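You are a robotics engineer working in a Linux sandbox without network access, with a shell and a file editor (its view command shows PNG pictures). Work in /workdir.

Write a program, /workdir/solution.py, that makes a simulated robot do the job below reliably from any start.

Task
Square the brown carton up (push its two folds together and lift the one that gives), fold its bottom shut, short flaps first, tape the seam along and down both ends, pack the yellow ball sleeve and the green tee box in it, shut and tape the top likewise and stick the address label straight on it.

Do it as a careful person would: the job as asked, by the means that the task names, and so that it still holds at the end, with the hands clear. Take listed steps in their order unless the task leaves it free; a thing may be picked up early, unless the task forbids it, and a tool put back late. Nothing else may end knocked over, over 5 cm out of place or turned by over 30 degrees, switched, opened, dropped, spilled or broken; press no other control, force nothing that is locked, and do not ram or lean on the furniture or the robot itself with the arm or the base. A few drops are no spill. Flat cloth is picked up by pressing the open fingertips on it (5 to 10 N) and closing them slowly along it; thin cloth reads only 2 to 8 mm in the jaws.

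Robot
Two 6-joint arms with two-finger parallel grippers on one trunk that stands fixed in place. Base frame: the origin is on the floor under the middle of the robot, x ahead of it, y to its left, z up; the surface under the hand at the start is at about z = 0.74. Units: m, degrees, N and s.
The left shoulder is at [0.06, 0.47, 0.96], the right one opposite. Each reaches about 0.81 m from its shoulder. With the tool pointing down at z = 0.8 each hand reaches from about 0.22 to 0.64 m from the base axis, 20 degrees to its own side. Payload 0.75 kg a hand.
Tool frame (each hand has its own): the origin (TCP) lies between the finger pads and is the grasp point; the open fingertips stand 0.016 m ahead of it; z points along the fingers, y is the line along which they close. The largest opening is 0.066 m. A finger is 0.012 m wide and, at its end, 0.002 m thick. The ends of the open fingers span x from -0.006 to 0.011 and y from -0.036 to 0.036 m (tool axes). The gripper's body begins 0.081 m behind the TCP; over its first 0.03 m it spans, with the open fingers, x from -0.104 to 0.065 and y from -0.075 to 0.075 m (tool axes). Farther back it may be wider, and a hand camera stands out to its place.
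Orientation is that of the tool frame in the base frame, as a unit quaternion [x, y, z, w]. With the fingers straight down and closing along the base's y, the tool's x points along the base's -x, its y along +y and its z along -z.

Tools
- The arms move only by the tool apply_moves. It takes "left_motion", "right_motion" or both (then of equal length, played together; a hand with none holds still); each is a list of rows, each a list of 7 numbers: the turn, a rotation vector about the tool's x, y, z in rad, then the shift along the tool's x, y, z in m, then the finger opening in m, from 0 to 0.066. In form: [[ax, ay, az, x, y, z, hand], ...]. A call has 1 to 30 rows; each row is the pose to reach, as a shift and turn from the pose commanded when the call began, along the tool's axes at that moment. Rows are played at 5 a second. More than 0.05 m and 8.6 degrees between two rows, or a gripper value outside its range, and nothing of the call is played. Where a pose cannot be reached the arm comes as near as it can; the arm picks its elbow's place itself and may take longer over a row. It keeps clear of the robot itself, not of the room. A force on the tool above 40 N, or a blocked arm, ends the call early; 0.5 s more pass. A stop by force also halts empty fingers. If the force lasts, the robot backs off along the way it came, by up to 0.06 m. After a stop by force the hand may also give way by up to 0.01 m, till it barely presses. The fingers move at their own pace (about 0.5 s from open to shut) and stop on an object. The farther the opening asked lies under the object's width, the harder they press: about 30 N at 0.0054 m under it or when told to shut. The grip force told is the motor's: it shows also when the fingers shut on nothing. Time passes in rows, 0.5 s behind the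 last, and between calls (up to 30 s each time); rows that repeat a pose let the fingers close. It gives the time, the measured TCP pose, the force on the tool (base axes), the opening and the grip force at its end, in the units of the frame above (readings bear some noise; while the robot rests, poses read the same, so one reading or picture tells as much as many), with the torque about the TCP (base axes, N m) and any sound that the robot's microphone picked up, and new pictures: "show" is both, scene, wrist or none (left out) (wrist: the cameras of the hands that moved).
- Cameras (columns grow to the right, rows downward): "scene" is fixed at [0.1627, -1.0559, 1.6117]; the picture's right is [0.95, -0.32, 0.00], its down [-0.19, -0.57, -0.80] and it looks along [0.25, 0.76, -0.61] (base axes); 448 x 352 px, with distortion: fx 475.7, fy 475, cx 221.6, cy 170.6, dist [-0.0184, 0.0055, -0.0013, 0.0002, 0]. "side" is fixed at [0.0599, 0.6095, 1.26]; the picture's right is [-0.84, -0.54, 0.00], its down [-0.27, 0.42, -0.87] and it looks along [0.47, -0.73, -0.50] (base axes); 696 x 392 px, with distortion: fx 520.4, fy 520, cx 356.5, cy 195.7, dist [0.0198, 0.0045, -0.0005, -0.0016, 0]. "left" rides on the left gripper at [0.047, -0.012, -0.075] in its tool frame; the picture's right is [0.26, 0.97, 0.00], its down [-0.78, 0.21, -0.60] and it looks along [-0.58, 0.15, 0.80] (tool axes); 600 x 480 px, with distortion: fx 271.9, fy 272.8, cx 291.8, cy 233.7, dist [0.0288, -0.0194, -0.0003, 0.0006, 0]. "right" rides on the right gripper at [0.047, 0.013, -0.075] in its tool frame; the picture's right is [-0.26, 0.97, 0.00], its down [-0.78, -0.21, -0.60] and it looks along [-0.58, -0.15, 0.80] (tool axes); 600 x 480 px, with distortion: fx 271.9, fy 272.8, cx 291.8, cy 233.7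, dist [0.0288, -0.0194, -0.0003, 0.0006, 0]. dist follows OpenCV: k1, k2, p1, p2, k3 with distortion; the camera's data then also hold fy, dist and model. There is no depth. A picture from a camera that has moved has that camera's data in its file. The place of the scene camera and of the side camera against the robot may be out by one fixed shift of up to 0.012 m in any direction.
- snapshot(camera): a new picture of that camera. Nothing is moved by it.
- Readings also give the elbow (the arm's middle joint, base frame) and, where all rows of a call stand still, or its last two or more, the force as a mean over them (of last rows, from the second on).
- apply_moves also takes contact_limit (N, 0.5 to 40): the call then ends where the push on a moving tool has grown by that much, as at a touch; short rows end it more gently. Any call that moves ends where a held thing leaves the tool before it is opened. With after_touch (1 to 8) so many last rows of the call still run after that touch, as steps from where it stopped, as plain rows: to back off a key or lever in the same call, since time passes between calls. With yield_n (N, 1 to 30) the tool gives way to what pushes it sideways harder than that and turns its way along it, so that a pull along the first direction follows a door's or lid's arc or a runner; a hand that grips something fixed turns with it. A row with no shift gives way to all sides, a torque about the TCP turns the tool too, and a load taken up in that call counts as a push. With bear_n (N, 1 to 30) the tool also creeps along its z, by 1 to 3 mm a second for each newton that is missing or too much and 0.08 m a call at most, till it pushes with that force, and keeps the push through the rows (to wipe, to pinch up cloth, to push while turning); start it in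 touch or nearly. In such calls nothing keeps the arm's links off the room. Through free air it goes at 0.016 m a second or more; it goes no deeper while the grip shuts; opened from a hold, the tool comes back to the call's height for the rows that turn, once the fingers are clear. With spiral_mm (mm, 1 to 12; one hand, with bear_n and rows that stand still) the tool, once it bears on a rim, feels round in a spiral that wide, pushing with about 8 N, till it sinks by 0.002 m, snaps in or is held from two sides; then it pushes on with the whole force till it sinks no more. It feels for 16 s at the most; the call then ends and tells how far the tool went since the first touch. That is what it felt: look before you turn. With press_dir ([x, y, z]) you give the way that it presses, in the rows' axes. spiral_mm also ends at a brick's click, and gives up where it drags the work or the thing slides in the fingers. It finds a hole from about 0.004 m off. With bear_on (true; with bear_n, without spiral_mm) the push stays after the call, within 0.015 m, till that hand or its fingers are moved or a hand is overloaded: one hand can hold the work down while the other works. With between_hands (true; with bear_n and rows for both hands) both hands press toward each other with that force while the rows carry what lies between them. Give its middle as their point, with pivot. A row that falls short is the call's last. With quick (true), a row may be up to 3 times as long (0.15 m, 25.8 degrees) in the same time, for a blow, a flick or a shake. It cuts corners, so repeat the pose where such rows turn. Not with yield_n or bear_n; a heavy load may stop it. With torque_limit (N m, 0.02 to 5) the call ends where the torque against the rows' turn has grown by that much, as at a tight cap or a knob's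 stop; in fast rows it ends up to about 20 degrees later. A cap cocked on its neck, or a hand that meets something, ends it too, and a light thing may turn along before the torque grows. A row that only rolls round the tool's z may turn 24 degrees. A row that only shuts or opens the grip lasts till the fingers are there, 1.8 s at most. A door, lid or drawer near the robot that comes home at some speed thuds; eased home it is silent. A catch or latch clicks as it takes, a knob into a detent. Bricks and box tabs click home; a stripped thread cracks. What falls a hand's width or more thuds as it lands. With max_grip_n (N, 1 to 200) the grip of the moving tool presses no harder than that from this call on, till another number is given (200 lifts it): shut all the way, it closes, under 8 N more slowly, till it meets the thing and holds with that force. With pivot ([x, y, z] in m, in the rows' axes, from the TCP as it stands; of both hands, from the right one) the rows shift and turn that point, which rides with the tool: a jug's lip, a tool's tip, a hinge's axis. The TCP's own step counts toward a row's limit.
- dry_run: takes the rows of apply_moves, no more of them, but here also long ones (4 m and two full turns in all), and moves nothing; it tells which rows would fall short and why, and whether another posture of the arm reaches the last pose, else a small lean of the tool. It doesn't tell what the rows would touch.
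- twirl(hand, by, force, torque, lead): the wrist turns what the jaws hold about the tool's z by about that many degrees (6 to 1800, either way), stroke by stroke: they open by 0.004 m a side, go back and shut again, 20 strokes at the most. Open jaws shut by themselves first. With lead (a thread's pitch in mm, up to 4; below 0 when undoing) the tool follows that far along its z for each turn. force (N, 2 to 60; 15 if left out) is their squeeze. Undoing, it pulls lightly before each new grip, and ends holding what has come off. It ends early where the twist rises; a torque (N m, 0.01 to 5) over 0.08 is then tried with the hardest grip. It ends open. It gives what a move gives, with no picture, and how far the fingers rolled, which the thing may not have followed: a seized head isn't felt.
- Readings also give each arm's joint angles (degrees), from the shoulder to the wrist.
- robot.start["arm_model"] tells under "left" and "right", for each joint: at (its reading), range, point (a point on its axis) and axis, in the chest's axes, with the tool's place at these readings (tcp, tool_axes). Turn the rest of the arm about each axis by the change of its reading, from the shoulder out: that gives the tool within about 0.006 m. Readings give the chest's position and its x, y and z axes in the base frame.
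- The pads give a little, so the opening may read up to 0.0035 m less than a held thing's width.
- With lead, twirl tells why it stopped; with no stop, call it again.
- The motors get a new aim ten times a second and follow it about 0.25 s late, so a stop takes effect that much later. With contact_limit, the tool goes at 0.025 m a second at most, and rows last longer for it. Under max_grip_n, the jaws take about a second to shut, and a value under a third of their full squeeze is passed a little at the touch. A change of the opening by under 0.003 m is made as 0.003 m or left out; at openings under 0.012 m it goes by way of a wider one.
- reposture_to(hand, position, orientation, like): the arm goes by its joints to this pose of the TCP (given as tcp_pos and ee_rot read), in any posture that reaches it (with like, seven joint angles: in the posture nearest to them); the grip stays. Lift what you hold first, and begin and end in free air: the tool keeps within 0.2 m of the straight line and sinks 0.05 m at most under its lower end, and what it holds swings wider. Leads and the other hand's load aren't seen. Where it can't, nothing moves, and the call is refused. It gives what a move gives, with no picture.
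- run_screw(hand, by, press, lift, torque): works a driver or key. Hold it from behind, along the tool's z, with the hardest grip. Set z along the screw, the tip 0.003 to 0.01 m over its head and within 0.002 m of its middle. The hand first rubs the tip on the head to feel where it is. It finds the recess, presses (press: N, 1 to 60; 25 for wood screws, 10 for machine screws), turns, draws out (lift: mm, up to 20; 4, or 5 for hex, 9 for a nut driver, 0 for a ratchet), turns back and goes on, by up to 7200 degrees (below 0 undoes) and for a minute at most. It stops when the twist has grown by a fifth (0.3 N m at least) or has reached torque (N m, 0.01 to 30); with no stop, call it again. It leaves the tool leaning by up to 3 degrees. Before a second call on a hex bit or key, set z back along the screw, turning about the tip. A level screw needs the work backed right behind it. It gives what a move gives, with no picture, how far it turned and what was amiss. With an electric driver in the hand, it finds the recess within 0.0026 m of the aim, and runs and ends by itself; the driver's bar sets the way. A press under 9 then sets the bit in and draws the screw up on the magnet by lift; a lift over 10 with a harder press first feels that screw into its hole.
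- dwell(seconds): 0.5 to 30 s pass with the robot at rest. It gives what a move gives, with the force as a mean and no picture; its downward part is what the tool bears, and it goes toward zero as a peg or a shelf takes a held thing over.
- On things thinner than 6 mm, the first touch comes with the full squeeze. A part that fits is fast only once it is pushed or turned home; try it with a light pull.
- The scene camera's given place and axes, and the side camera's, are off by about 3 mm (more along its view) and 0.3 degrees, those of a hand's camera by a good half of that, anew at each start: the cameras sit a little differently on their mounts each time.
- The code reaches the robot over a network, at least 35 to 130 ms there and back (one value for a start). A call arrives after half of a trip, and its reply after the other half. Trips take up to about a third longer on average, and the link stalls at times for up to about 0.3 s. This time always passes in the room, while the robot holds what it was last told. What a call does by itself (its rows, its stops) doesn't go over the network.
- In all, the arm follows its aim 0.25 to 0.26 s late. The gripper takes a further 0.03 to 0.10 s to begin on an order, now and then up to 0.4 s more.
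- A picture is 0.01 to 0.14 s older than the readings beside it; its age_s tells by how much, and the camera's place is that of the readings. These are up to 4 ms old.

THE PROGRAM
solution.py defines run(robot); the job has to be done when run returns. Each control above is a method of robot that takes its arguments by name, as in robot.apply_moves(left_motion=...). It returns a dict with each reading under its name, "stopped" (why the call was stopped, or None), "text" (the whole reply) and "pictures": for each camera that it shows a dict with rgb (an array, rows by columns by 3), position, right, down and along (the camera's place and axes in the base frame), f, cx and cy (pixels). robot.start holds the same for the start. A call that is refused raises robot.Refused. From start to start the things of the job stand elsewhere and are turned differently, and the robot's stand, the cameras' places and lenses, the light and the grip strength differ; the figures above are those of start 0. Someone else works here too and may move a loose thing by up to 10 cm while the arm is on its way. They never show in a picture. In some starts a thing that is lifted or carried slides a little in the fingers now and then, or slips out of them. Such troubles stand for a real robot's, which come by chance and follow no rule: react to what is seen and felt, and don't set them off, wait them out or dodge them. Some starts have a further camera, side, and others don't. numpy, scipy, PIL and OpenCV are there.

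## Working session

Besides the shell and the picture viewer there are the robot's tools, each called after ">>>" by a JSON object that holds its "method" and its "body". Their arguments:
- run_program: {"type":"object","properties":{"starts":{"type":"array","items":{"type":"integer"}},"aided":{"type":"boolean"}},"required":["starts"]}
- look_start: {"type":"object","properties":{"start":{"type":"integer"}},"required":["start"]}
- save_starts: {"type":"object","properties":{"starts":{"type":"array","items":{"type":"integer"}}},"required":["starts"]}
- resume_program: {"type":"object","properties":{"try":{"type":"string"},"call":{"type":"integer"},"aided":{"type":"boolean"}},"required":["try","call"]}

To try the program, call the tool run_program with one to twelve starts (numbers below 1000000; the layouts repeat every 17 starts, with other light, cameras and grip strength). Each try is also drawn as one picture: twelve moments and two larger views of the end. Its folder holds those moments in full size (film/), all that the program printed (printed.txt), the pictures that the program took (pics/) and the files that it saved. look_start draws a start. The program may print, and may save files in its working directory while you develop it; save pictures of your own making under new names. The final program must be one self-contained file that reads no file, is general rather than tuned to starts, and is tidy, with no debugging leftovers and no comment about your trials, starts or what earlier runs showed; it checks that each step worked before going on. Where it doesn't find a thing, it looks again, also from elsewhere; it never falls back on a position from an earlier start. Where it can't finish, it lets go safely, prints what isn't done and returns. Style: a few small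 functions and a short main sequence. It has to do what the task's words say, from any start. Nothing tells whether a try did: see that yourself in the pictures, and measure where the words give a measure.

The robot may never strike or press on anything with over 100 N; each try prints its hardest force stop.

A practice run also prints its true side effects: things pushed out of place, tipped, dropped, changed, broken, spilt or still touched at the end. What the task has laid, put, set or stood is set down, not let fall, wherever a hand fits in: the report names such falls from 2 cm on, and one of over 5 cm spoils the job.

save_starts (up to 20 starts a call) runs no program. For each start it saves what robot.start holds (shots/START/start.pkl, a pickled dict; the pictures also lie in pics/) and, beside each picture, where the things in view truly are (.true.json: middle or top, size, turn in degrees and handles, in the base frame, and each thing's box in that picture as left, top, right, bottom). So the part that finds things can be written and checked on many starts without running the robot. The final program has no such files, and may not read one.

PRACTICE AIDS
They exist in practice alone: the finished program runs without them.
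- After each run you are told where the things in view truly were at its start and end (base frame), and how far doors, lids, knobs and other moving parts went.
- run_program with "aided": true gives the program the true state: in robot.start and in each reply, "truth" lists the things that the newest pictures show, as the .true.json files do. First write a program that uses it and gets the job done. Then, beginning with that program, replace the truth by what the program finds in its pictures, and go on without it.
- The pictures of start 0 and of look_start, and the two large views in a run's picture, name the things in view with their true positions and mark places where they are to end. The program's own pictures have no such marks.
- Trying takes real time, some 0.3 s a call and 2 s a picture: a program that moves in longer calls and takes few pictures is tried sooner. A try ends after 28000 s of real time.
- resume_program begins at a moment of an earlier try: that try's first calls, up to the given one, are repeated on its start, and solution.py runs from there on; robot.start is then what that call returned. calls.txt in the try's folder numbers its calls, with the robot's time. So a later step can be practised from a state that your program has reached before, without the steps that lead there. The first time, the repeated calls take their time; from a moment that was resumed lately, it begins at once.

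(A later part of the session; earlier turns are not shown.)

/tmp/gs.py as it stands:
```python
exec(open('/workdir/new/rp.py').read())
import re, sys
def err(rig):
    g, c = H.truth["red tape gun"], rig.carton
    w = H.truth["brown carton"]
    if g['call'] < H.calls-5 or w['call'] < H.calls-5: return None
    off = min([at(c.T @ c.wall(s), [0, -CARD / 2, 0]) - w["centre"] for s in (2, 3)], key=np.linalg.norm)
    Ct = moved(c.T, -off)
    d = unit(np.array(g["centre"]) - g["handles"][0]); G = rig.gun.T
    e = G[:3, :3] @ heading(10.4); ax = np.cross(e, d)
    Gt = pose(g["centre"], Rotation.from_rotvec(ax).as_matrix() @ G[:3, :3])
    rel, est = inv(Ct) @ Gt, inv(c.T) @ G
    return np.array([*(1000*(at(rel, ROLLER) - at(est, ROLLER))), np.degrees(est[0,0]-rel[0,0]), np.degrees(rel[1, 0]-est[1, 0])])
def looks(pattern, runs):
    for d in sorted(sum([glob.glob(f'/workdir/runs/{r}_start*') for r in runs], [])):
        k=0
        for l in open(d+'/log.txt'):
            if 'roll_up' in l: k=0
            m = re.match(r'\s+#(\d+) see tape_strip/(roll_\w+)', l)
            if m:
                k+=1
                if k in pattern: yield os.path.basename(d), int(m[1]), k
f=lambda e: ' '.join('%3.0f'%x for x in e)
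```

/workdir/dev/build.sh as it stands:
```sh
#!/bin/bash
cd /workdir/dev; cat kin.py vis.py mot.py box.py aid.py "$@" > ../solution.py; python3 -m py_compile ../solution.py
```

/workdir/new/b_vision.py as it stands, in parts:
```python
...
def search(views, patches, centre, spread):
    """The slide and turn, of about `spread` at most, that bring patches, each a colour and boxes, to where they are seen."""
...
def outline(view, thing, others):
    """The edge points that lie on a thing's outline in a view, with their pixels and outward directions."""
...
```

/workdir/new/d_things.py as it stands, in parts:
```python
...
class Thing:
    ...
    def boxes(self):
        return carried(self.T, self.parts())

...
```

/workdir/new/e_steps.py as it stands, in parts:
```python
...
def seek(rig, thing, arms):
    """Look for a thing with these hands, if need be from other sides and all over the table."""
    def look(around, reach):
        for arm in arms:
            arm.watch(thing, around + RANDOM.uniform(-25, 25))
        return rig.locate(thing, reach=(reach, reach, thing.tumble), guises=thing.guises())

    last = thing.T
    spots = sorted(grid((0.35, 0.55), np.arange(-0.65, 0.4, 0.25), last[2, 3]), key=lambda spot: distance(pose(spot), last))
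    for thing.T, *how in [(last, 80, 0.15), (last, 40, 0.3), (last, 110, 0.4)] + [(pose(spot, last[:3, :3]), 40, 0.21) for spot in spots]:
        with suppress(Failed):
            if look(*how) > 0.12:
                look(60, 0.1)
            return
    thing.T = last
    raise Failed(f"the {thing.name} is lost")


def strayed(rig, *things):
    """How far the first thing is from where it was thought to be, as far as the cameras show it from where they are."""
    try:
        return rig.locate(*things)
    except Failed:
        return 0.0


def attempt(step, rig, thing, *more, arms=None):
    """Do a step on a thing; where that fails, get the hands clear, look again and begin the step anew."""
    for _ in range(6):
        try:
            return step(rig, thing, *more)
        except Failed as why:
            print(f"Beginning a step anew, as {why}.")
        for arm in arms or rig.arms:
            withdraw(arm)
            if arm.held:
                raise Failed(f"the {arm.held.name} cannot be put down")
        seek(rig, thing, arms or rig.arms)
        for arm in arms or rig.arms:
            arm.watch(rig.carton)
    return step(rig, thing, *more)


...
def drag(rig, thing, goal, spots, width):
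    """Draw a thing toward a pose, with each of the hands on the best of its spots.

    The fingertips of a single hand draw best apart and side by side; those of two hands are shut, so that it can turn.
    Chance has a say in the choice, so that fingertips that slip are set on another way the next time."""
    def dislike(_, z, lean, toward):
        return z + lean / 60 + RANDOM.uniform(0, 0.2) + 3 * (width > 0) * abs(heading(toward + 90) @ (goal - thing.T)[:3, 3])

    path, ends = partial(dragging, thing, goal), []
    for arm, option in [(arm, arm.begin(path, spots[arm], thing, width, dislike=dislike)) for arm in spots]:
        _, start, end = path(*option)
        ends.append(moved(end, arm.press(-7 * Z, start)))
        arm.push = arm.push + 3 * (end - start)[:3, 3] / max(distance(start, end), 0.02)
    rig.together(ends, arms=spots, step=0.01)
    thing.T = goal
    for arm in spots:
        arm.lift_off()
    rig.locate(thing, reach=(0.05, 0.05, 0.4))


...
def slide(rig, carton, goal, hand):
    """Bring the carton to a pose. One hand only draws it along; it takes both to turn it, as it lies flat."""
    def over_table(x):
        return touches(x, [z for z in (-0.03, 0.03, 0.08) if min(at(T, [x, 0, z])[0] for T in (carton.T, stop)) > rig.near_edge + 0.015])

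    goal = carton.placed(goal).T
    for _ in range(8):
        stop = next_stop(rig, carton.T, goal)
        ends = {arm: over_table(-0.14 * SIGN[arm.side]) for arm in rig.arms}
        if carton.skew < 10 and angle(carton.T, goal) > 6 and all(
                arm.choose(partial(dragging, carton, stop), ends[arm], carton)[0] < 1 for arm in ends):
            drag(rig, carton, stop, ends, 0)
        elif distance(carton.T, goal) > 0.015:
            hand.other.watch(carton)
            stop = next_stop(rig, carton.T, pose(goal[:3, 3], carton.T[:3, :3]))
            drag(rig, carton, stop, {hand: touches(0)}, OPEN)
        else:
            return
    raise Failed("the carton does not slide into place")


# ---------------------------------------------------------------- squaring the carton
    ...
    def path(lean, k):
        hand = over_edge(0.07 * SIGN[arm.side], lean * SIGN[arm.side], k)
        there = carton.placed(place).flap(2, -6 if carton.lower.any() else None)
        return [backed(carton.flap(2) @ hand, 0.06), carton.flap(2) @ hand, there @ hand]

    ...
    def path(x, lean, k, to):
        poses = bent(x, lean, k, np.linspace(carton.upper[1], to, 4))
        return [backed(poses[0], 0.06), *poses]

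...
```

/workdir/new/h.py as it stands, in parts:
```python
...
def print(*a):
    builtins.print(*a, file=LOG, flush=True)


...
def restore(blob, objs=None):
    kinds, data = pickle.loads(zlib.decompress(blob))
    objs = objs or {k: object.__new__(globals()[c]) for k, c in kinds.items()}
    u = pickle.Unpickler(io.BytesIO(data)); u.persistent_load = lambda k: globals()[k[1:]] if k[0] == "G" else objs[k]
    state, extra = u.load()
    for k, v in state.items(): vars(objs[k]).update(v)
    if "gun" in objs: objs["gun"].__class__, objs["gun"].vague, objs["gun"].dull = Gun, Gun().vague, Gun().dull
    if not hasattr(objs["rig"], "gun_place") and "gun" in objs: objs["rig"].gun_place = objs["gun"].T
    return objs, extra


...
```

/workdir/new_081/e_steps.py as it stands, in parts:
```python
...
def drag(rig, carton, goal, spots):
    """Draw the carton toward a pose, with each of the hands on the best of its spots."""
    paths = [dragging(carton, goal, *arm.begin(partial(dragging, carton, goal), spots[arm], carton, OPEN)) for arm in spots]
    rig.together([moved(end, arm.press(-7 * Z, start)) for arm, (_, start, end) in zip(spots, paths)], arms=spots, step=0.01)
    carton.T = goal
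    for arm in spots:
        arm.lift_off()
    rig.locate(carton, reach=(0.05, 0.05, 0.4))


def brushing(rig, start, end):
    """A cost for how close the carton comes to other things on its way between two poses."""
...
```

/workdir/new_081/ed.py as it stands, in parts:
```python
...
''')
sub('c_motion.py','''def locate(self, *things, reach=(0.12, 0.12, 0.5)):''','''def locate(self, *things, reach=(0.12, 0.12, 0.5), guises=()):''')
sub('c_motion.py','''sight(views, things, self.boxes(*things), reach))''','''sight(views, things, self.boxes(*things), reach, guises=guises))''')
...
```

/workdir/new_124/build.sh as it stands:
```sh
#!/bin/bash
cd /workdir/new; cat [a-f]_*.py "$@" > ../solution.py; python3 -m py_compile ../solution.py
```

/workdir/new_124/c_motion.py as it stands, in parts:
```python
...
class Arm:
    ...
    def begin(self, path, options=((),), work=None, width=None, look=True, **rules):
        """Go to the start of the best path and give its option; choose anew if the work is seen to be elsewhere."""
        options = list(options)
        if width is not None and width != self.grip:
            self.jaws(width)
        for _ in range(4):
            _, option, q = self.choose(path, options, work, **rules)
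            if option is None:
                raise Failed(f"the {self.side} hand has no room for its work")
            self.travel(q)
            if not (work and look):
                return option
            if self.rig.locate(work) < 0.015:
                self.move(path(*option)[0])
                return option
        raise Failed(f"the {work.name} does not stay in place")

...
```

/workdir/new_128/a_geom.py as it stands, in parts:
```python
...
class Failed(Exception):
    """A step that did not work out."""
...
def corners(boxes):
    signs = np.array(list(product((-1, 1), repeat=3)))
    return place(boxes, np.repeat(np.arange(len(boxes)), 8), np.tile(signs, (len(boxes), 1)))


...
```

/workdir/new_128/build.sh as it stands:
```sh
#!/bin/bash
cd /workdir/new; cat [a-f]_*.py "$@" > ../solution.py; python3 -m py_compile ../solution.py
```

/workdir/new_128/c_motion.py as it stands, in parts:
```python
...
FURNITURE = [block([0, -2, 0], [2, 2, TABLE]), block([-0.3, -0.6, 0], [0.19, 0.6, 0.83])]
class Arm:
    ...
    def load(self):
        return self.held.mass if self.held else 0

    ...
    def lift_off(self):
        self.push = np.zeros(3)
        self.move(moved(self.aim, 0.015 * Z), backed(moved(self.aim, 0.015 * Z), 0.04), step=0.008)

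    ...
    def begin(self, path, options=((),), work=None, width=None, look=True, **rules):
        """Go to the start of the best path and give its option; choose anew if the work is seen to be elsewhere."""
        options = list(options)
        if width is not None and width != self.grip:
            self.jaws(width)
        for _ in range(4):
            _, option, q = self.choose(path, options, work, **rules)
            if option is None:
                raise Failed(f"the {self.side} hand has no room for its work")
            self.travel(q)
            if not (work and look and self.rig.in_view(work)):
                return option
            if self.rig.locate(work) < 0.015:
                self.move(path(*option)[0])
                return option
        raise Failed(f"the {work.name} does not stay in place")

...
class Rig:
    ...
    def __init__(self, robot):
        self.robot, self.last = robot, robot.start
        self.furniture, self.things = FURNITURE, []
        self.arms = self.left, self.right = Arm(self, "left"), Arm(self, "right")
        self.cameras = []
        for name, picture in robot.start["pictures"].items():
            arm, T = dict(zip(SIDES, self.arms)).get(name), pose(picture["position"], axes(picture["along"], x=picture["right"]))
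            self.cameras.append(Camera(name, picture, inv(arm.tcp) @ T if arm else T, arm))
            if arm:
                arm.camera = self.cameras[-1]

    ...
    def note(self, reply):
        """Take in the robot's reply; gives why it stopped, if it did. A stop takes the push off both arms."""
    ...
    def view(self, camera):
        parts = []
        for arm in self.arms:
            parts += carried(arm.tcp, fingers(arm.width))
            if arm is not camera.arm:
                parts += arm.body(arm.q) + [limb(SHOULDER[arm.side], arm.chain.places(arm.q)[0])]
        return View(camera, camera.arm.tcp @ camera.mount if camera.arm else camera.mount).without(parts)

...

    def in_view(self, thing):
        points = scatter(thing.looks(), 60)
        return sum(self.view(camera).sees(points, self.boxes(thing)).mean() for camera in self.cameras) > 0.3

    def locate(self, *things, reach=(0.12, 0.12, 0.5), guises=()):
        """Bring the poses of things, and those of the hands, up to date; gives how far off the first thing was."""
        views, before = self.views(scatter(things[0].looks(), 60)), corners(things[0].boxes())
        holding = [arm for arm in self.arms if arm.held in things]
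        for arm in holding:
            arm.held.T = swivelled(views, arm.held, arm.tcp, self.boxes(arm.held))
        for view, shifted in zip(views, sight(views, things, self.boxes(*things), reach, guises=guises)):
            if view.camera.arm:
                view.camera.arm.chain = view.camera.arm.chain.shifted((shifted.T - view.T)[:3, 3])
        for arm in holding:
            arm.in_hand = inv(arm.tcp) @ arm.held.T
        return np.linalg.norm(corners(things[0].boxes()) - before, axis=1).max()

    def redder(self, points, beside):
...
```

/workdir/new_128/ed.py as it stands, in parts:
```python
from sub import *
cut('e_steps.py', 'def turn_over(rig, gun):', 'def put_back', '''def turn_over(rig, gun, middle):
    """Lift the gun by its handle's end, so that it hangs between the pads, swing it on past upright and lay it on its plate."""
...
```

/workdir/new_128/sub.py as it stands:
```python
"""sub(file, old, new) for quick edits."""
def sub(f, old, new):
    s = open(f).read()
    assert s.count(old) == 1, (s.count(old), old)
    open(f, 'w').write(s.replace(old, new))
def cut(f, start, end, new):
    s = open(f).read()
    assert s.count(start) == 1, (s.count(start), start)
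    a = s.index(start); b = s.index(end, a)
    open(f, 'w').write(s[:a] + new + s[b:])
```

View /workdir/v/a.png

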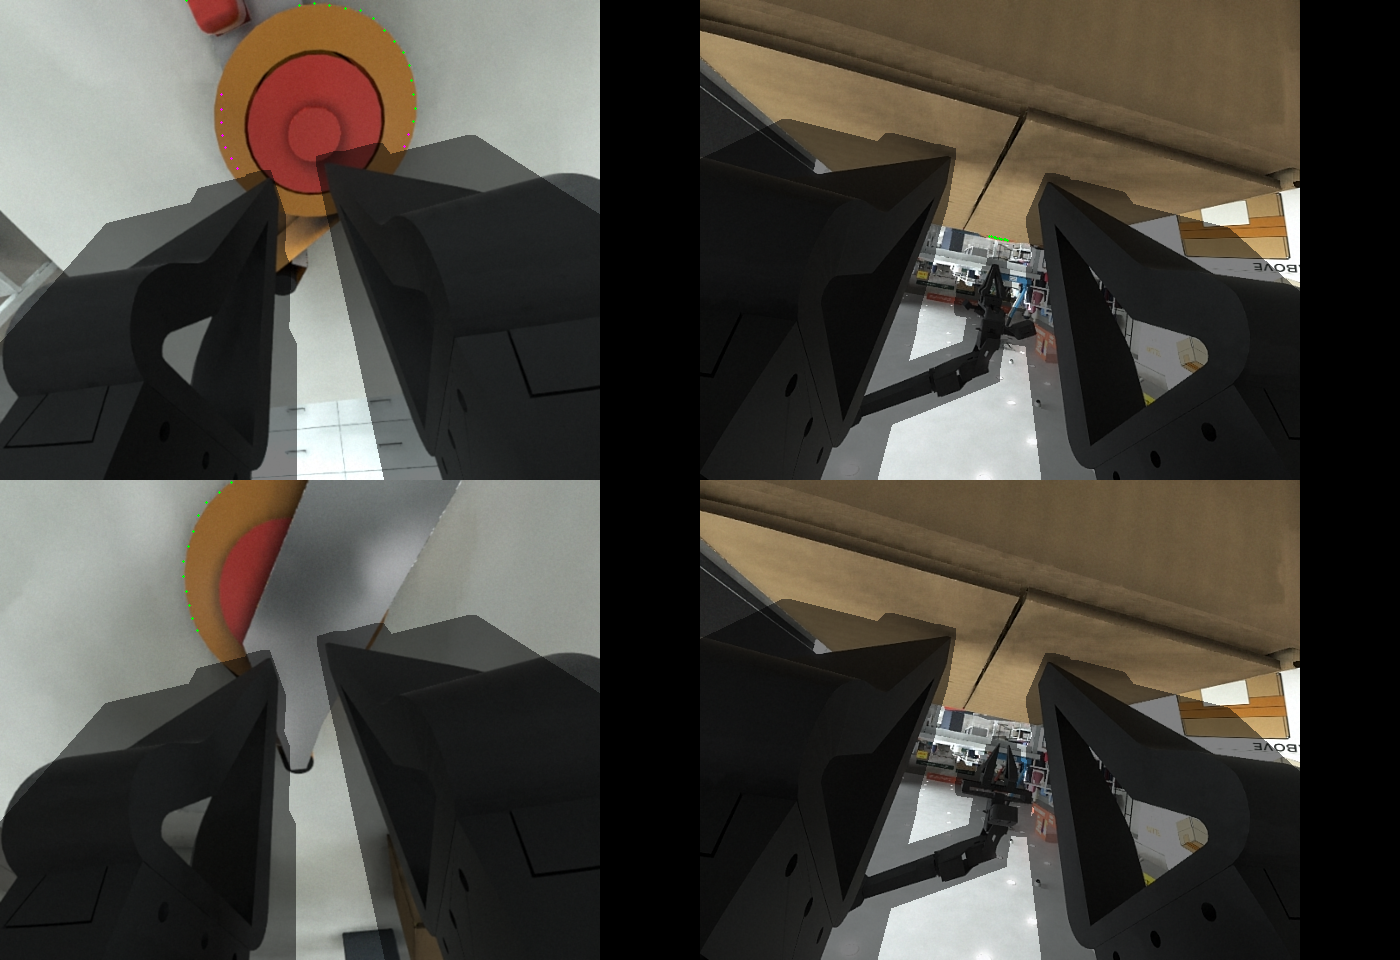

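```bash
cd /workdir; cat > /tmp/t.py <<'EOF'
exec(open('/tmp/gs.py').read())
import collections
R=collections.defaultdict(list)
for d in sorted(sum([glob.glob(f'/workdir/runs/{r}_start*') for r in (124,128,132)],[])):
    L={l[0]:l for l in pickle.load(open(d + '/locs.pkl', 'rb'))}
    for line in open(d+'/log.txt'):
        m=re.match(r'\s+#(\d+) (see|LOST) (\S+) (carton|ball sleeve|tee box|label feeder|label|tape gun)', line)
        if not m: continue
        c, snaps, blob, truth, last = L[int(m[1])]
        objs, (things, k) = restore(blob); rig = objs['rig']; rig.note(last)
        if m[4]=='carton' and c%4: continue
        n=sum(len(outline(rig.view(cam), things[0], rig.boxes(things[0]))[0]) for cam in rig.cameras)
        R[m[3],m[4]].append(n*(-1 if m[2]=='LOST' else 1))
for k,v in R.items():
    if min(np.abs(v))<90: print(k,len(v),sorted(v,key=abs)[:10])
EOF
python3 /tmp/t.py
```

```text
('clear_bench/park', 'ball sleeve') 16 [87, 109, 111, 111, 120, 122, 138, 142, 146, 154]
('park/pick', 'tee box') 17 [84, 113, 118, 120, 121, 136, 138, 139, 141, 148]
('clear_bench/park', 'tee box') 17 [77, 78, 89, 98, 99, 109, 109, 113, 123, 123]
('tape_strip/take_gun', 'tape gun') 66 [73, 80, 83, 84, 94, 97, 99, 99, 99, 101]
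('pack/pick', 'ball sleeve') 18 [32, 39, 47, 50, 52, 54, -64, 66, 70, 74]
('fill/pack', 'ball sleeve') 13 [59, 72, 73, 75, 76, 77, 78, 79, 80, 80]
('pack/pick', 'tee box') 13 [28, 29, 36, 47, 49, 50, 51, 52, 66, 69]
('pack/strayed', 'tee box') 12 [75, 81, 81, 82, 84, 86, 86, 86, 99, 115]
('fill/pack', 'tee box') 12 [13, 13, 14, 14, 15, 15, 15, 15, 28, 35]
('tape', 'tape gun') 30 [-4, -71, -103, 103, 103, 104, 105, -110, -113, -114]
('put_back/turn_over', 'tape gun') 10 [-51, -51, -51, -51, -51, -74, -95, 96, 101, 104]
('put_back/lead', 'tape gun') 17 [67, 75, 78, 78, 80, 94, 97, 114, 134, 135]
('fill', 'tee box') 13 [-50, -78, -92, 122, -123, -124, -139, -140, -184, -195]
('pull/drag', 'tape gun') 13 [-28, 63, -66, 83, 106, 109, 111, 116, 116, 117]
('pull/look', 'tape gun') 6 [89, 107, 114, 144, 149, 158]
('job/lead', 'tape gun') 1 [72]
```

```bash
cd /workdir/new; cat > /tmp/e.py <<'EOF'
import sys; sys.path.insert(0,'/workdir/new')
from sub import *
import re
cut('c_motion.py','    def in_view(self','    def locate(self','')
sub('c_motion.py','''            if not (work and look and self.rig.in_view(work)):
                return option
            if self.rig.locate(work) < 0.015:
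''','''            if not (work and look):
                return option
            if (self.rig.strayed if work is self.rig.just_found else self.rig.locate)(work) < 0.015:
''')
sub('c_motion.py','self.furniture, self.things = FURNITURE, []','self.furniture, self.things, self.just_found = FURNITURE, [], None')
sub('c_motion.py','''        return np.linalg.norm(corners(things[0].boxes()) - before, axis=1).max()
''','''        self.just_found = None
        return np.linalg.norm(corners(things[0].boxes()) - before, axis=1).max()

    def strayed(self, *things):
        """The same, for things that the cameras may be unable to make out from where they are."""
        try:
            return self.locate(*things)
        except Failed:
            return 0.0
''')
cut('e_steps.py','def strayed(','def attempt(','')
s=open('e_steps.py').read(); s=s.replace('strayed(rig, ','rig.strayed('); open('e_steps.py','w').write(s)
sub('e_steps.py','''                look(60, 0.1)
            return
''','''                look(60, 0.1)
            rig.just_found = thing
            return
''')
sub('e_steps.py','''        arm.lift_off()
    rig.locate(thing, reach=(0.05, 0.05, 0.4))
''','''        arm.lift_off()
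''')
sub('e_steps.py','''        else:
            return
    raise Failed("the carton does not slide''','''        else:
            return
        rig.locate(carton, reach=(0.05, 0.05, 0.4))
    raise Failed("the carton does not slide''')
sub('h.py','''    if not hasattr(objs["rig"], "gun_place")''','''    objs["rig"].just_found = getattr(objs["rig"], "just_found", None)
    if not hasattr(objs["rig"], "gun_place")''')
EOF
python3 /tmp/e.py; grep -n "strayed\|in_view" *.py | cut -c1-140; cd ..; W=150 ./lg.sh 128_start107 '== 4' | grep -v press | head -70
```

```text
c_motion.py:232:            if (self.rig.strayed if work is self.rig.just_found else self.rig.locate)(work) < 0.015:
c_motion.py:350:    def strayed(self, *things):
e_steps.py:656:    if rig.strayed(carton) > 0.015:
e_steps.py:828:    if rig.strayed(thing) > 0.012:
--- 128_start107
== 4 square #150 t=237 cpu=90
 #157 see slide/drag 0.99 d=2 [478 -250] 90 sk 2 err [-4 -2 0] 0 w2
 r slide/drag cost 0.19 (0 0 0 0) [30 33 87 -5 58 32]
 #167 see slide/drag 0.97 d=25 [399 -228] 92 sk 2 err [-3 -3 0] 0 w2
 #174 see slide/drag 0.99 d=1 [399 -228] 92 sk 2 err [-3 -3 0] 0 w2
 l slide/drag cost 1.00 (0.14 0.03 30 -90) [ 56 49 63 22 45 -51]
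 #183 see slide/drag 0.97 d=1 [399 -227] 92 sk 2 err [-3 -2 0] 0 w2
 r slide/drag cost 0.05 (0.14 0.03 0 90) [ 18 20 110 -5 48 -71]
 #194 see slide/drag 0.88 d=52 [384 -226] 93 sk 2 err [-3 -1 0] 0 w2
 #200 see slide/drag 0.9 d=1 [384 -227] 93 sk 2 err [-4 -2 0] 0 w2
 l slide/drag cost 0.74 (0.14 0.03 30 -90) [ 58 47 66 22 43 -50]
 #207 see slide/drag 0.94 d=1 [385 -228] 93 sk 2 err [-3 -2 0] 0 w2
 r slide/drag cost 0.06 (0.14 0.03 0 90) [ 19 18 113 -5 47 -70]
 #218 see slide/drag 0.89 d=47 [381 -229] 94 sk 2 err [-4 -1 0] 0 w2
 #224 see slide/drag 0.92 d=1 [381 -229] 94 sk 2 err [-4 -2 0] 0 w2
 l slide/drag cost 0.82 (0.14 0.03 30 -90) [ 58 47 67 22 42 -50]
 #232 see slide/drag 0.96 d=1 [381 -230] 94 sk 2 err [-4 -2 0] 0 w2
 r slide/drag cost 0.06 (0.14 0.03 0 -45) [ 19 18 113 -5 47 65]
 #242 see slide/drag 0.98 d=43 [379 -231] 94 sk 2 err [-3 0 0] -1 w2
 #250 see slide/drag 0.98 d=2 [378 -231] 94 sk 2 err [-4 -1 0] -1 w2
 r slide/drag cost 0.12 (0 0 0 45) [ 40 22 107 -5 49 -4]
 #259 see slide/drag 0.98 d=18 [360 -222] 90 sk 2 err [-4 -2 0] 0 w2
 #266 see slide/drag 0.99 d=0 [360 -222] 90 sk 2 err [-4 -2 0] 0 w2
 l slide/drag cost 0.75 (0.14 0.03 30 -90) [ 59 44 73 23 40 -51]
 #274 see slide/drag 0.97 d=1 [360 -222] 90 sk 2 err [-3 -2 0] 0 w2
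 r slide/drag cost 0.09 (0.14 0.03 0 45) [ 21 14 119 -5 45 -23]
 #285 see slide/drag 0.92 d=35 [370 -232] 95 sk 2 err [-4 -2 0] 0 w2
 #294 see slide/drag 0.96 d=2 [369 -230] 95 sk 2 err [-5 0 0] 0 w2
 r slide/drag cost 0.11 (0 0 0 -45) [ 40 21 109 -5 49 86]
 #303 see slide/drag 0.98 d=15 [362 -226] 92 sk 2 err [-4 -1 0] 0 w2
 #310 see slide/drag 0.99 d=0 [362 -226] 92 sk 2 err [-4 -1 0] 0 w2
 l slide/drag cost 0.74 (0.14 0.03 30 -90) [ 60 45 72 23 40 -50]
 #317 see slide/drag 0.94 d=1 [362 -226] 92 sk 2 err [-3 -1 0] 0 w2
 r slide/drag cost 0.08 (0.14 0.03 0 -45) [ 20 15 118 -5 45 67]
 #328 see slide/drag 0.93 d=31 [369 -233] 96 sk 2 err [-3 -2 0] 0 w2
Beginning a step anew, as the does not slide into place.
 #340 see look 0.96 d=1 [368 -232] 96 sk 2 err [-4 -2 0] 0 w2
 #350 see square/push_folds 0.98 d=1 [-1 0 4] [1 -1 -1] [369 -233] 96 sk 2 err [-4 -3 0] 0 w2
 l square/push_folds cost 0.14 (0 0 -1) [ 53 39 94 -106 -22 -11]
 #358 see square/push_folds 0.99 d=1 [369 -234] 96 sk 2 err [-3 -3 0] 0 w2
 r square/push_folds cost 0.15 () [ -13 22 120 37 58 -136]
 #386 see square/overbend 0.91 d=12 [363 -165] 97 sk 91 err [-4 -3 0] -1 w92
 l square/overbend cost 0.11 () [ 58 39 57 17 54 -37]
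 #405 see square 0.96 d=44 [357 -209] 93 sk 81 err [-4 -2 0] 0 w81
== 5 stand_up #406 t=521 cpu=119
 #417 see stand_up/carry 0.96 d=1 [356 -209] 93 sk 80 err [-5 -1 0] 0 w81
 r stand_up/carry cost 1.29 (22 -10 1) [107 2 153 -83 70 70]
 #420 grasp r stand_up/carry w=10.8 f=20
== 6 shut its bottom #424 t=548 cpu=120
== 7 shut_right #425 t=549 cpu=120
 #433 see shut_right/crease_short 0.94 d=6 [364 -181] 90 sk 80 err [-3 -3 0] -1 w80
 r shut_right/crease_short cost -1.61 (0.035 -30 1 48) [ 48 -13 115 -33 61 68]
 #436 grasp r shut_right/crease_short w=2.6 f=20
 #446 see shut_right/hold 0.95 d=4 [364 -184] 89 sk 82 [ 1 20 1 -1] err [-4 -4 0] 0 w81 b 0 18 1 -2
 l shut_right/hold cost 0.07 (30 1) [ 61 27 63 15 65 -35]
 #449 grasp l shut_right/hold w=2.4 f=20
 #461 see shut_right/push_short 0.94 d=11 [358 -143] 89 sk 77 [-1 20 -2 -2] err [-3 -1 -1] -1 w78 b -1 18 1 -2
 r shut_right/push_short cost 0.44 (24 15 1) [ 28 3 102 19 89 -158]
 r shut_right/pinch_short cost 0.16 (0.05 20 -1) [ 46 5 98 -20 62 53]
== 8 shut_left #477 t=623 cpu=125
 #486 see shut_left/hold 0.94 d=6 [359 -129] 90 sk 88 [-3 90 1 -3] err [-4 -1 -2] 0 w87 b -1 92 0 -1
 r shut_left/hold cost 0.10 (30 -1) [ 36 -19 120 22 60 -62]
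 #489 grasp r shut_left/hold w=2.6 f=20
 #501 see shut_left/push_short 0.9 d=6 [357 -139] 91 sk 88 [-2 91 -2 -2] err [-3 -1 -1] 0 w88 b -1 92 0 -1
 l shut_left/push_short cost 0.33 (18 30 -1) [ 49 21 83 34 68 -151]
 #514 see shut_left/bend_long 0.88 d=15 [0 1 3] [0 -2 -1] [361 -144] 90 sk 87 [90 91 0 -2] err [-3 0 0] 0 w87 b 99 92 0 -1
 r shut_left/bend_long cost 0.15 (90 -1) [ -1 25 114 82 90 45]
 #517 grasp r shut_left/bend_long w=2.6 f=20
== 9 shut_long #525 t=689 cpu=129
```

```bash
cd /workdir; python3 - <<'EOF'
import glob,re,collections
for d in sorted(glob.glob('runs/1[12]?_start*/log.txt')):
    L=[l for l in open(d) if 'slide/drag' in l]
    out=[];cur={}
    for i,l in enumerate(L):
        m=re.match(r'\s+([lr]) slide/drag cost \S+ \((\S+) (\S+) (\S+) (\S+)\)',l)
        if m: cur[m[1]]='%s%s/%s'%(m[1],m[4],m[5]); continue
        if ' see ' in l and i and 'press' in L[i-1]:
            if len(cur)==2: out.append(' '.join(cur.values())+' d'+re.search(r'd=(\d+)',l)[1])
            cur={}
    if out: print(d[5:-8], ' | '.join(out)[:230])
EOF
sed -n '/^def awkward/,/^def stand_up/p' new/e_steps.py
```

```text
114_start68 l30/-45 r0/-45 d6
114_start70 l15/-90 r0/45 d3
114_start72 l30/-45 r0/0 d5 | l0/-180 r0/45 d4
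114_start74 l30/-45 r0/0 d65 | l30/-90 r0/45 d70 | l15/-90 r0/45 d69 | l15/-90 r0/45 d65 | l30/-45 r0/45 d65 | l15/-90 r0/0 d64 | l30/-45 r0/0 d8
114_start77 l30/-45 r0/0 d12 | l15/-90 r0/0 d5
114_start82 l30/-45 r0/0 d7
114_start83 l30/-45 r0/90 d10
117_start100 l30/-45 r0/45 d7
117_start101 l30/-90 r0/0 d4
117_start77 l30/-45 r0/0 d27 | l15/-90 r0/45 d17
117_start83 l30/-45 r0/-45 d7
117_start89 l30/-45 r0/0 d4 | l0/-45 r0/45 d2
117_start90 l30/-90 r0/-90 d7
117_start94 l30/-45 r0/45 d14 | l15/-45 r0/45 d20
118_start100 l30/-45 r0/0 d10
119_start72 l30/-45 r0/45 d3 | l0/-135 r0/45 d2
124_start102 l30/-45 r0/90 d8 | l0/45 r0/45 d8 | l0/-180 r0/45 d8 | l0/-45 r0/135 d8 | l0/-90 r0/45 d4 | l0/45 r0/-45 d11
124_start103 l30/-90 r0/0 d4
124_start104 l15/-45 r0/0 d5
124_start106 l30/-45 r0/0 d2 | l0/-90 r0/0 d5 | l0/0 r0/90 d15 | l0/-90 r0/45 d13
124_start107 l30/-90 r0/135 d37 | l30/-90 r0/45 d35 | l30/-90 r0/90 d32 | l30/-45 r0/45 d19
124_start108 l30/-45 r0/-90 d65 | l30/-45 r0/0 d63 | l15/-90 r0/0 d63 | l15/-90 r0/45 d16 | l30/-45 r0/45 d8
124_start117 l15/-90 r0/0 d0 | l15/-90 r0/45 d1 | l15/-45 r0/-45 d1 | l15/-90 r0/90 d1 | l15/-45 r0/90 d14
124_start118 l30/-90 r0/0 d4
128_start104 l15/-45 r0/45 d3
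128_start107 l30/-90 r0/90 d52 | l30/-90 r0/90 d47 | l30/-90 r0/-45 d43 | l30/-90 r0/45 d35 | l30/-90 r0/-45 d31
128_start108 l30/-45 r0/-45 d73 | l30/-45 r0/-45 d70 | l30/-45 r0/-45 d67 | l30/-45 r0/-45 d66 | l15/-90 r0/45 d47 | l15/-90 r0/45 d7
128_start109 l15/-45 r0/45 d5
128_start110 l30/-45 r0/90 d12
128_start111 l30/-45 r0/90 d23 | l15/-90 r0/0 d25
128_start113 l30/-45 r0/-45 d6
def awkward(rig, carton):
    """Whether the half open carton is much harder to square where it lies than at its place."""
    with supposing(rig, things=[thing for thing in rig.things if thing is not carton]):
        return squaring_cost(rig, carton.skewed(2.0).T) > squaring_cost(rig, rig.squaring_place) + 1.5


def square(rig, carton):
    carton.spread = SLIDING if carton.skew < 10 else RACKING
    if carton.skew < 10:
        slide(rig, carton, rig.squaring_place, rig.right)
    elif awkward(rig, carton):
        carry(rig, carton, carton.placed(moved(rig.squaring_place, 0.02 * X), skew=2.0).skewed(carton.skew).T)
    push_folds(rig, carton)
    overbend(rig, carton)
    rig.locate(carton)
    if carton.skew < 65:
        raise Failed("the carton fell flat again")


def stand_up(rig, carton):
```

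```bash
cd /workdir/new; ./build.sh; wc ../solution.py; python3 -m pyflakes ../solution.py 2>&1 | head; python3 - <<'EOF'
import ast,re,collections
s=open('/workdir/solution.py').read(); t=ast.parse(s)
names=set()
for n in ast.walk(t):
    if isinstance(n,(ast.FunctionDef,ast.ClassDef)): names.add(n.name)
    if isinstance(n,ast.Attribute) and isinstance(n.ctx,ast.Store): names.add(n.attr)
    if isinstance(n,(ast.Import,ast.ImportFrom)): names|={a.asname or a.name for a in n.names}
for n in t.body:
    if isinstance(n,ast.Assign): names|={x.id for tg in n.targets for x in ast.walk(tg) if isinstance(x,ast.Name)}
used=collections.Counter([n.id for n in ast.walk(t) if isinstance(n,ast.Name) and isinstance(n.ctx,ast.Load)]+[n.attr for n in ast.walk(t) if isinstance(n,ast.Attribute) and isinstance(n.ctx,ast.Load)])
print('unused',[n for n in names if not used[n] and not n.startswith('__')])
for f in ast.walk(t):
    if isinstance(f,ast.FunctionDef):
        loads={n.id for n in ast.walk(f) if isinstance(n,ast.Name) and isinstance(n.ctx,ast.Load)}
        st={n.id for n in ast.walk(f) if isinstance(n,ast.Name) and isinstance(n.ctx,ast.Store)}|{a.arg for a in f.args.args}
        u=[x for x in st-loads if x not in('_','self')]
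        if u: print(f.name,u)
        if f.end_lineno-f.lineno>32: print('long',f.name,f.end_lineno-f.lineno)
L=[len(l) for l in s.splitlines()]; print([sum(x>k for x in L) for k in (120,125,130,135,140)])
EOF
sed -n 1,22p ../solution.py; sed -n '/^def flipping/,$p' e_steps.py | wc
```

```text
  2275  13261 105021 ../solution.py
python3.13: No module named pyflakes
unused ['run']
long push_folds 34
hold ['rig']
peel ['rig']
dislike ['k']
[74, 41, 23, 11, 2]
"""Set up a flat carton, pack it, tape it and label it, with two arms and their cameras.

Lengths are in metres and angles in degrees, but joint angles and rotation vectors are in radians.
A pose is a 4 x 4 matrix in the base frame. A box is a pair of a pose and three half sizes.
"""
import copy
from contextlib import contextmanager, suppress
from functools import partial
from itertools import combinations, product

import cv2
import numpy as np
from scipy.spatial.transform import Rotation

X, Y, Z = np.eye(3)
TABLE = 0.74
RANDOM = np.random.default_rng(0)


class Failed(Exception):
    """A step that did not work out."""

    315    1795   15157
```

```bash
cd /workdir/new; (timeout 500 python3 mock.py 1 5 2>&1 | tail -8 | cut -c1-200)
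```

```text
--- layout 1
places [370 -50] [370 30] [400 -120] 100 [520 250] 0 [490 340] 180
DONE #646 t=1144 cpu=81
--- layout 5
places [360 -140] [330 30] [360 -220] 100 [490 250] 0 [490 340] 0
  r stand_up/carry cost 1.32 (22 -10 1) [104   1 153 -87  67  66]
DONE #614 t=1075 cpu=73
```

```bash
cd /workdir/new; awk 'length>130 {print FILENAME":"FNR":"$0}' [a-f]_*.py; grep -n "hold(rig\|peel(\|def hold\|def peel" e_steps.py
```

```text
b_vision.py:176:    keep = (ahead != behind) & np.isinf(view.hits(boxes + carried(thing.T, thing.vague), pixels + 4 * out)) & view.sees(points, others)
c_motion.py:133:            reply = self.rig.robot.reposture_to(hand=self.side, position=T[:3, 3].tolist(), like=np.insert(np.degrees(q), 2, 0).tolist(),
d_things.py:138:        handle, head = block([-0.1515, -0.0275, -0.014], [-0.027, -0.0075, 0.013]), block([0.06, -0.063, -0.029], [0.154, -0.044, 0.029])
d_things.py:139:        tape, plate = (pose([0.099, -0.01, 0], rot(Z, -48)), np.array([0.057, 0.017, 0.027])), block([-0.039, -0.045, -0.029], [0.08, 0.016, -0.025])
d_things.py:145:        return [whole if self.T[2, 2] > -0.5 else (RUST, carried(self.T, [block([0, 0.018, -0.024], [0.07, 0.05, 0.022])])), handle]
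d_things.py:187:        change = search([view.without(others if reach[0] > 0.2 else []) for view in views], guess.patches(), guess.T[:3, 3], reach)
e_steps.py:38:    for thing.T, *how in [(last, 80, 0.15), (last, 40, 0.3), (last, 110, 0.4)] + [(pose(spot, last[:3, :3]), 40, 0.21) for spot in spots]:
e_steps.py:67:    T = tool(np.r_[at(thing.T, [x, 0, z])[:2], corners(thing.looks())[:, 2].max()], tilt(heading(toward), lean), x=-heading(toward))
e_steps.py:110:        return touches(x, [z for z in (-0.03, 0.03, 0.08) if min(at(T, [x, 0, z])[0] for T in (carton.T, stop)) > rig.near_edge + 0.015])
e_steps.py:238:    return [backed(carton.T @ taken, 0.06), carton.T @ taken, halfway @ hold, moved(goal, 0.045 * Z) @ hold, down, backed(down, 0.06)]
e_steps.py:343:    option = arm.begin(lambda *option: pushing(option, folds(1), 0.045) + pushing(option, folds(5)), product((18, 24), (15, 30), (1, -1)),
e_steps.py:480:        return from_above(gun.T @ held, *[moved(gun.placed(T).T, 0.002 * Z) @ held for T in steps(gun.T, [goals[rank]], 0.05, 12)])
e_steps.py:509:    lean, place = arm.begin(lowering, product((-50, -35, -20), [gun.placed(pose(middle, rot(Z, a)), floor=TABLE).T for a in (0, -30, 30)]))
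e_steps.py:549:        return [gun.T @ on_handle(glance) @ pose([0.035, 0, -0.153]), moved(gun.T @ on_handle(lean), 0.1 * Z), gun.T @ on_handle(lean)]
e_steps.py:577:    spots = [(pose(p, R),) for z in (0.305, 0.35, 0.41) for p in grid(rig.near_edge + np.arange(0.1, 0.3, 0.05), (y - 0.12, y - 0.17), TABLE + z)]
e_steps.py:578:    onward = [hand(WALL, TAPE_START, 8), hand(WALL, TAPE_START, 8, 18), hand(WALL, 0.012), hand(TAPE_END, 0.012), hand(TAPE_END, 0.11, -25)]
e_steps.py:579:    return rig.right.begin(lambda T: [T, *onward], spots, carton, look=False, dislike=lambda T: 2 * (T[2, 3] - T[0, 3]) + T[1, 3])[0]
e_steps.py:649:    chosen = [arm.begin(lambda *grip: squeezing(way(), hold, *grip), grips, carton, OPEN, boxes=arm.obstacles(carton), dislike=dislike)
e_steps.py:680:    stops = [moved(swung(goal, rot(Z, -rest)), shift) for rest in (70, 90) for shift in grid((0, -0.025, -0.05), (-0.03, 0, 0.03), 0)]
e_steps.py:743:    carton.become(carton.placed(rig.bench, skew=90.0, upper=np.zeros(4), lower=np.full(4, 90.0), spread=FLAPPING * (np.arange(11) != 6)))
e_steps.py:816:        return [inside(0, 0.25, yaw), inside(0, 0.175, yaw), inside(0, 0.165), inside(along, 0.1, 0, roll), inside(along, 0.05, 0, roll)]
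e_steps.py:868:    return [backed(T, 0.05), T, *[moved(T, feeder.T[:3, :3] @ by) for by in ([-0.003, 0, 0.015], [-0.023, 0, 0.045], [-0.05, 0, 0.1])]]
e_steps.py:894:        grip = min(product(-SIGN[arm.side] * np.arange(-10, 21, 10), (1, -1)), key=lambda grip: to_peel(arm, grip) + to_lay(arm, grip))
294:def hold(rig, carton, arm, place):
424:    hold(rig, carton, rig.left, rig.bench)
432:    hold(rig, carton, rig.right, rig.bench)
688:    def holds(start, end):
707:def hold_shut(rig, carton):
866:def peeling(feeder, *grip):
878:    def to_peel(arm, grip, *things):
887:        cost = to_peel(arm, grip, carton.placed(aside)) + to_lay(arm, grip)
894:        grip = min(product(-SIGN[arm.side] * np.arange(-10, 21, 10), (1, -1)), key=lambda grip: to_peel(arm, grip) + to_lay(arm, grip))
899:def peel(rig, feeder, arm, grip):
```

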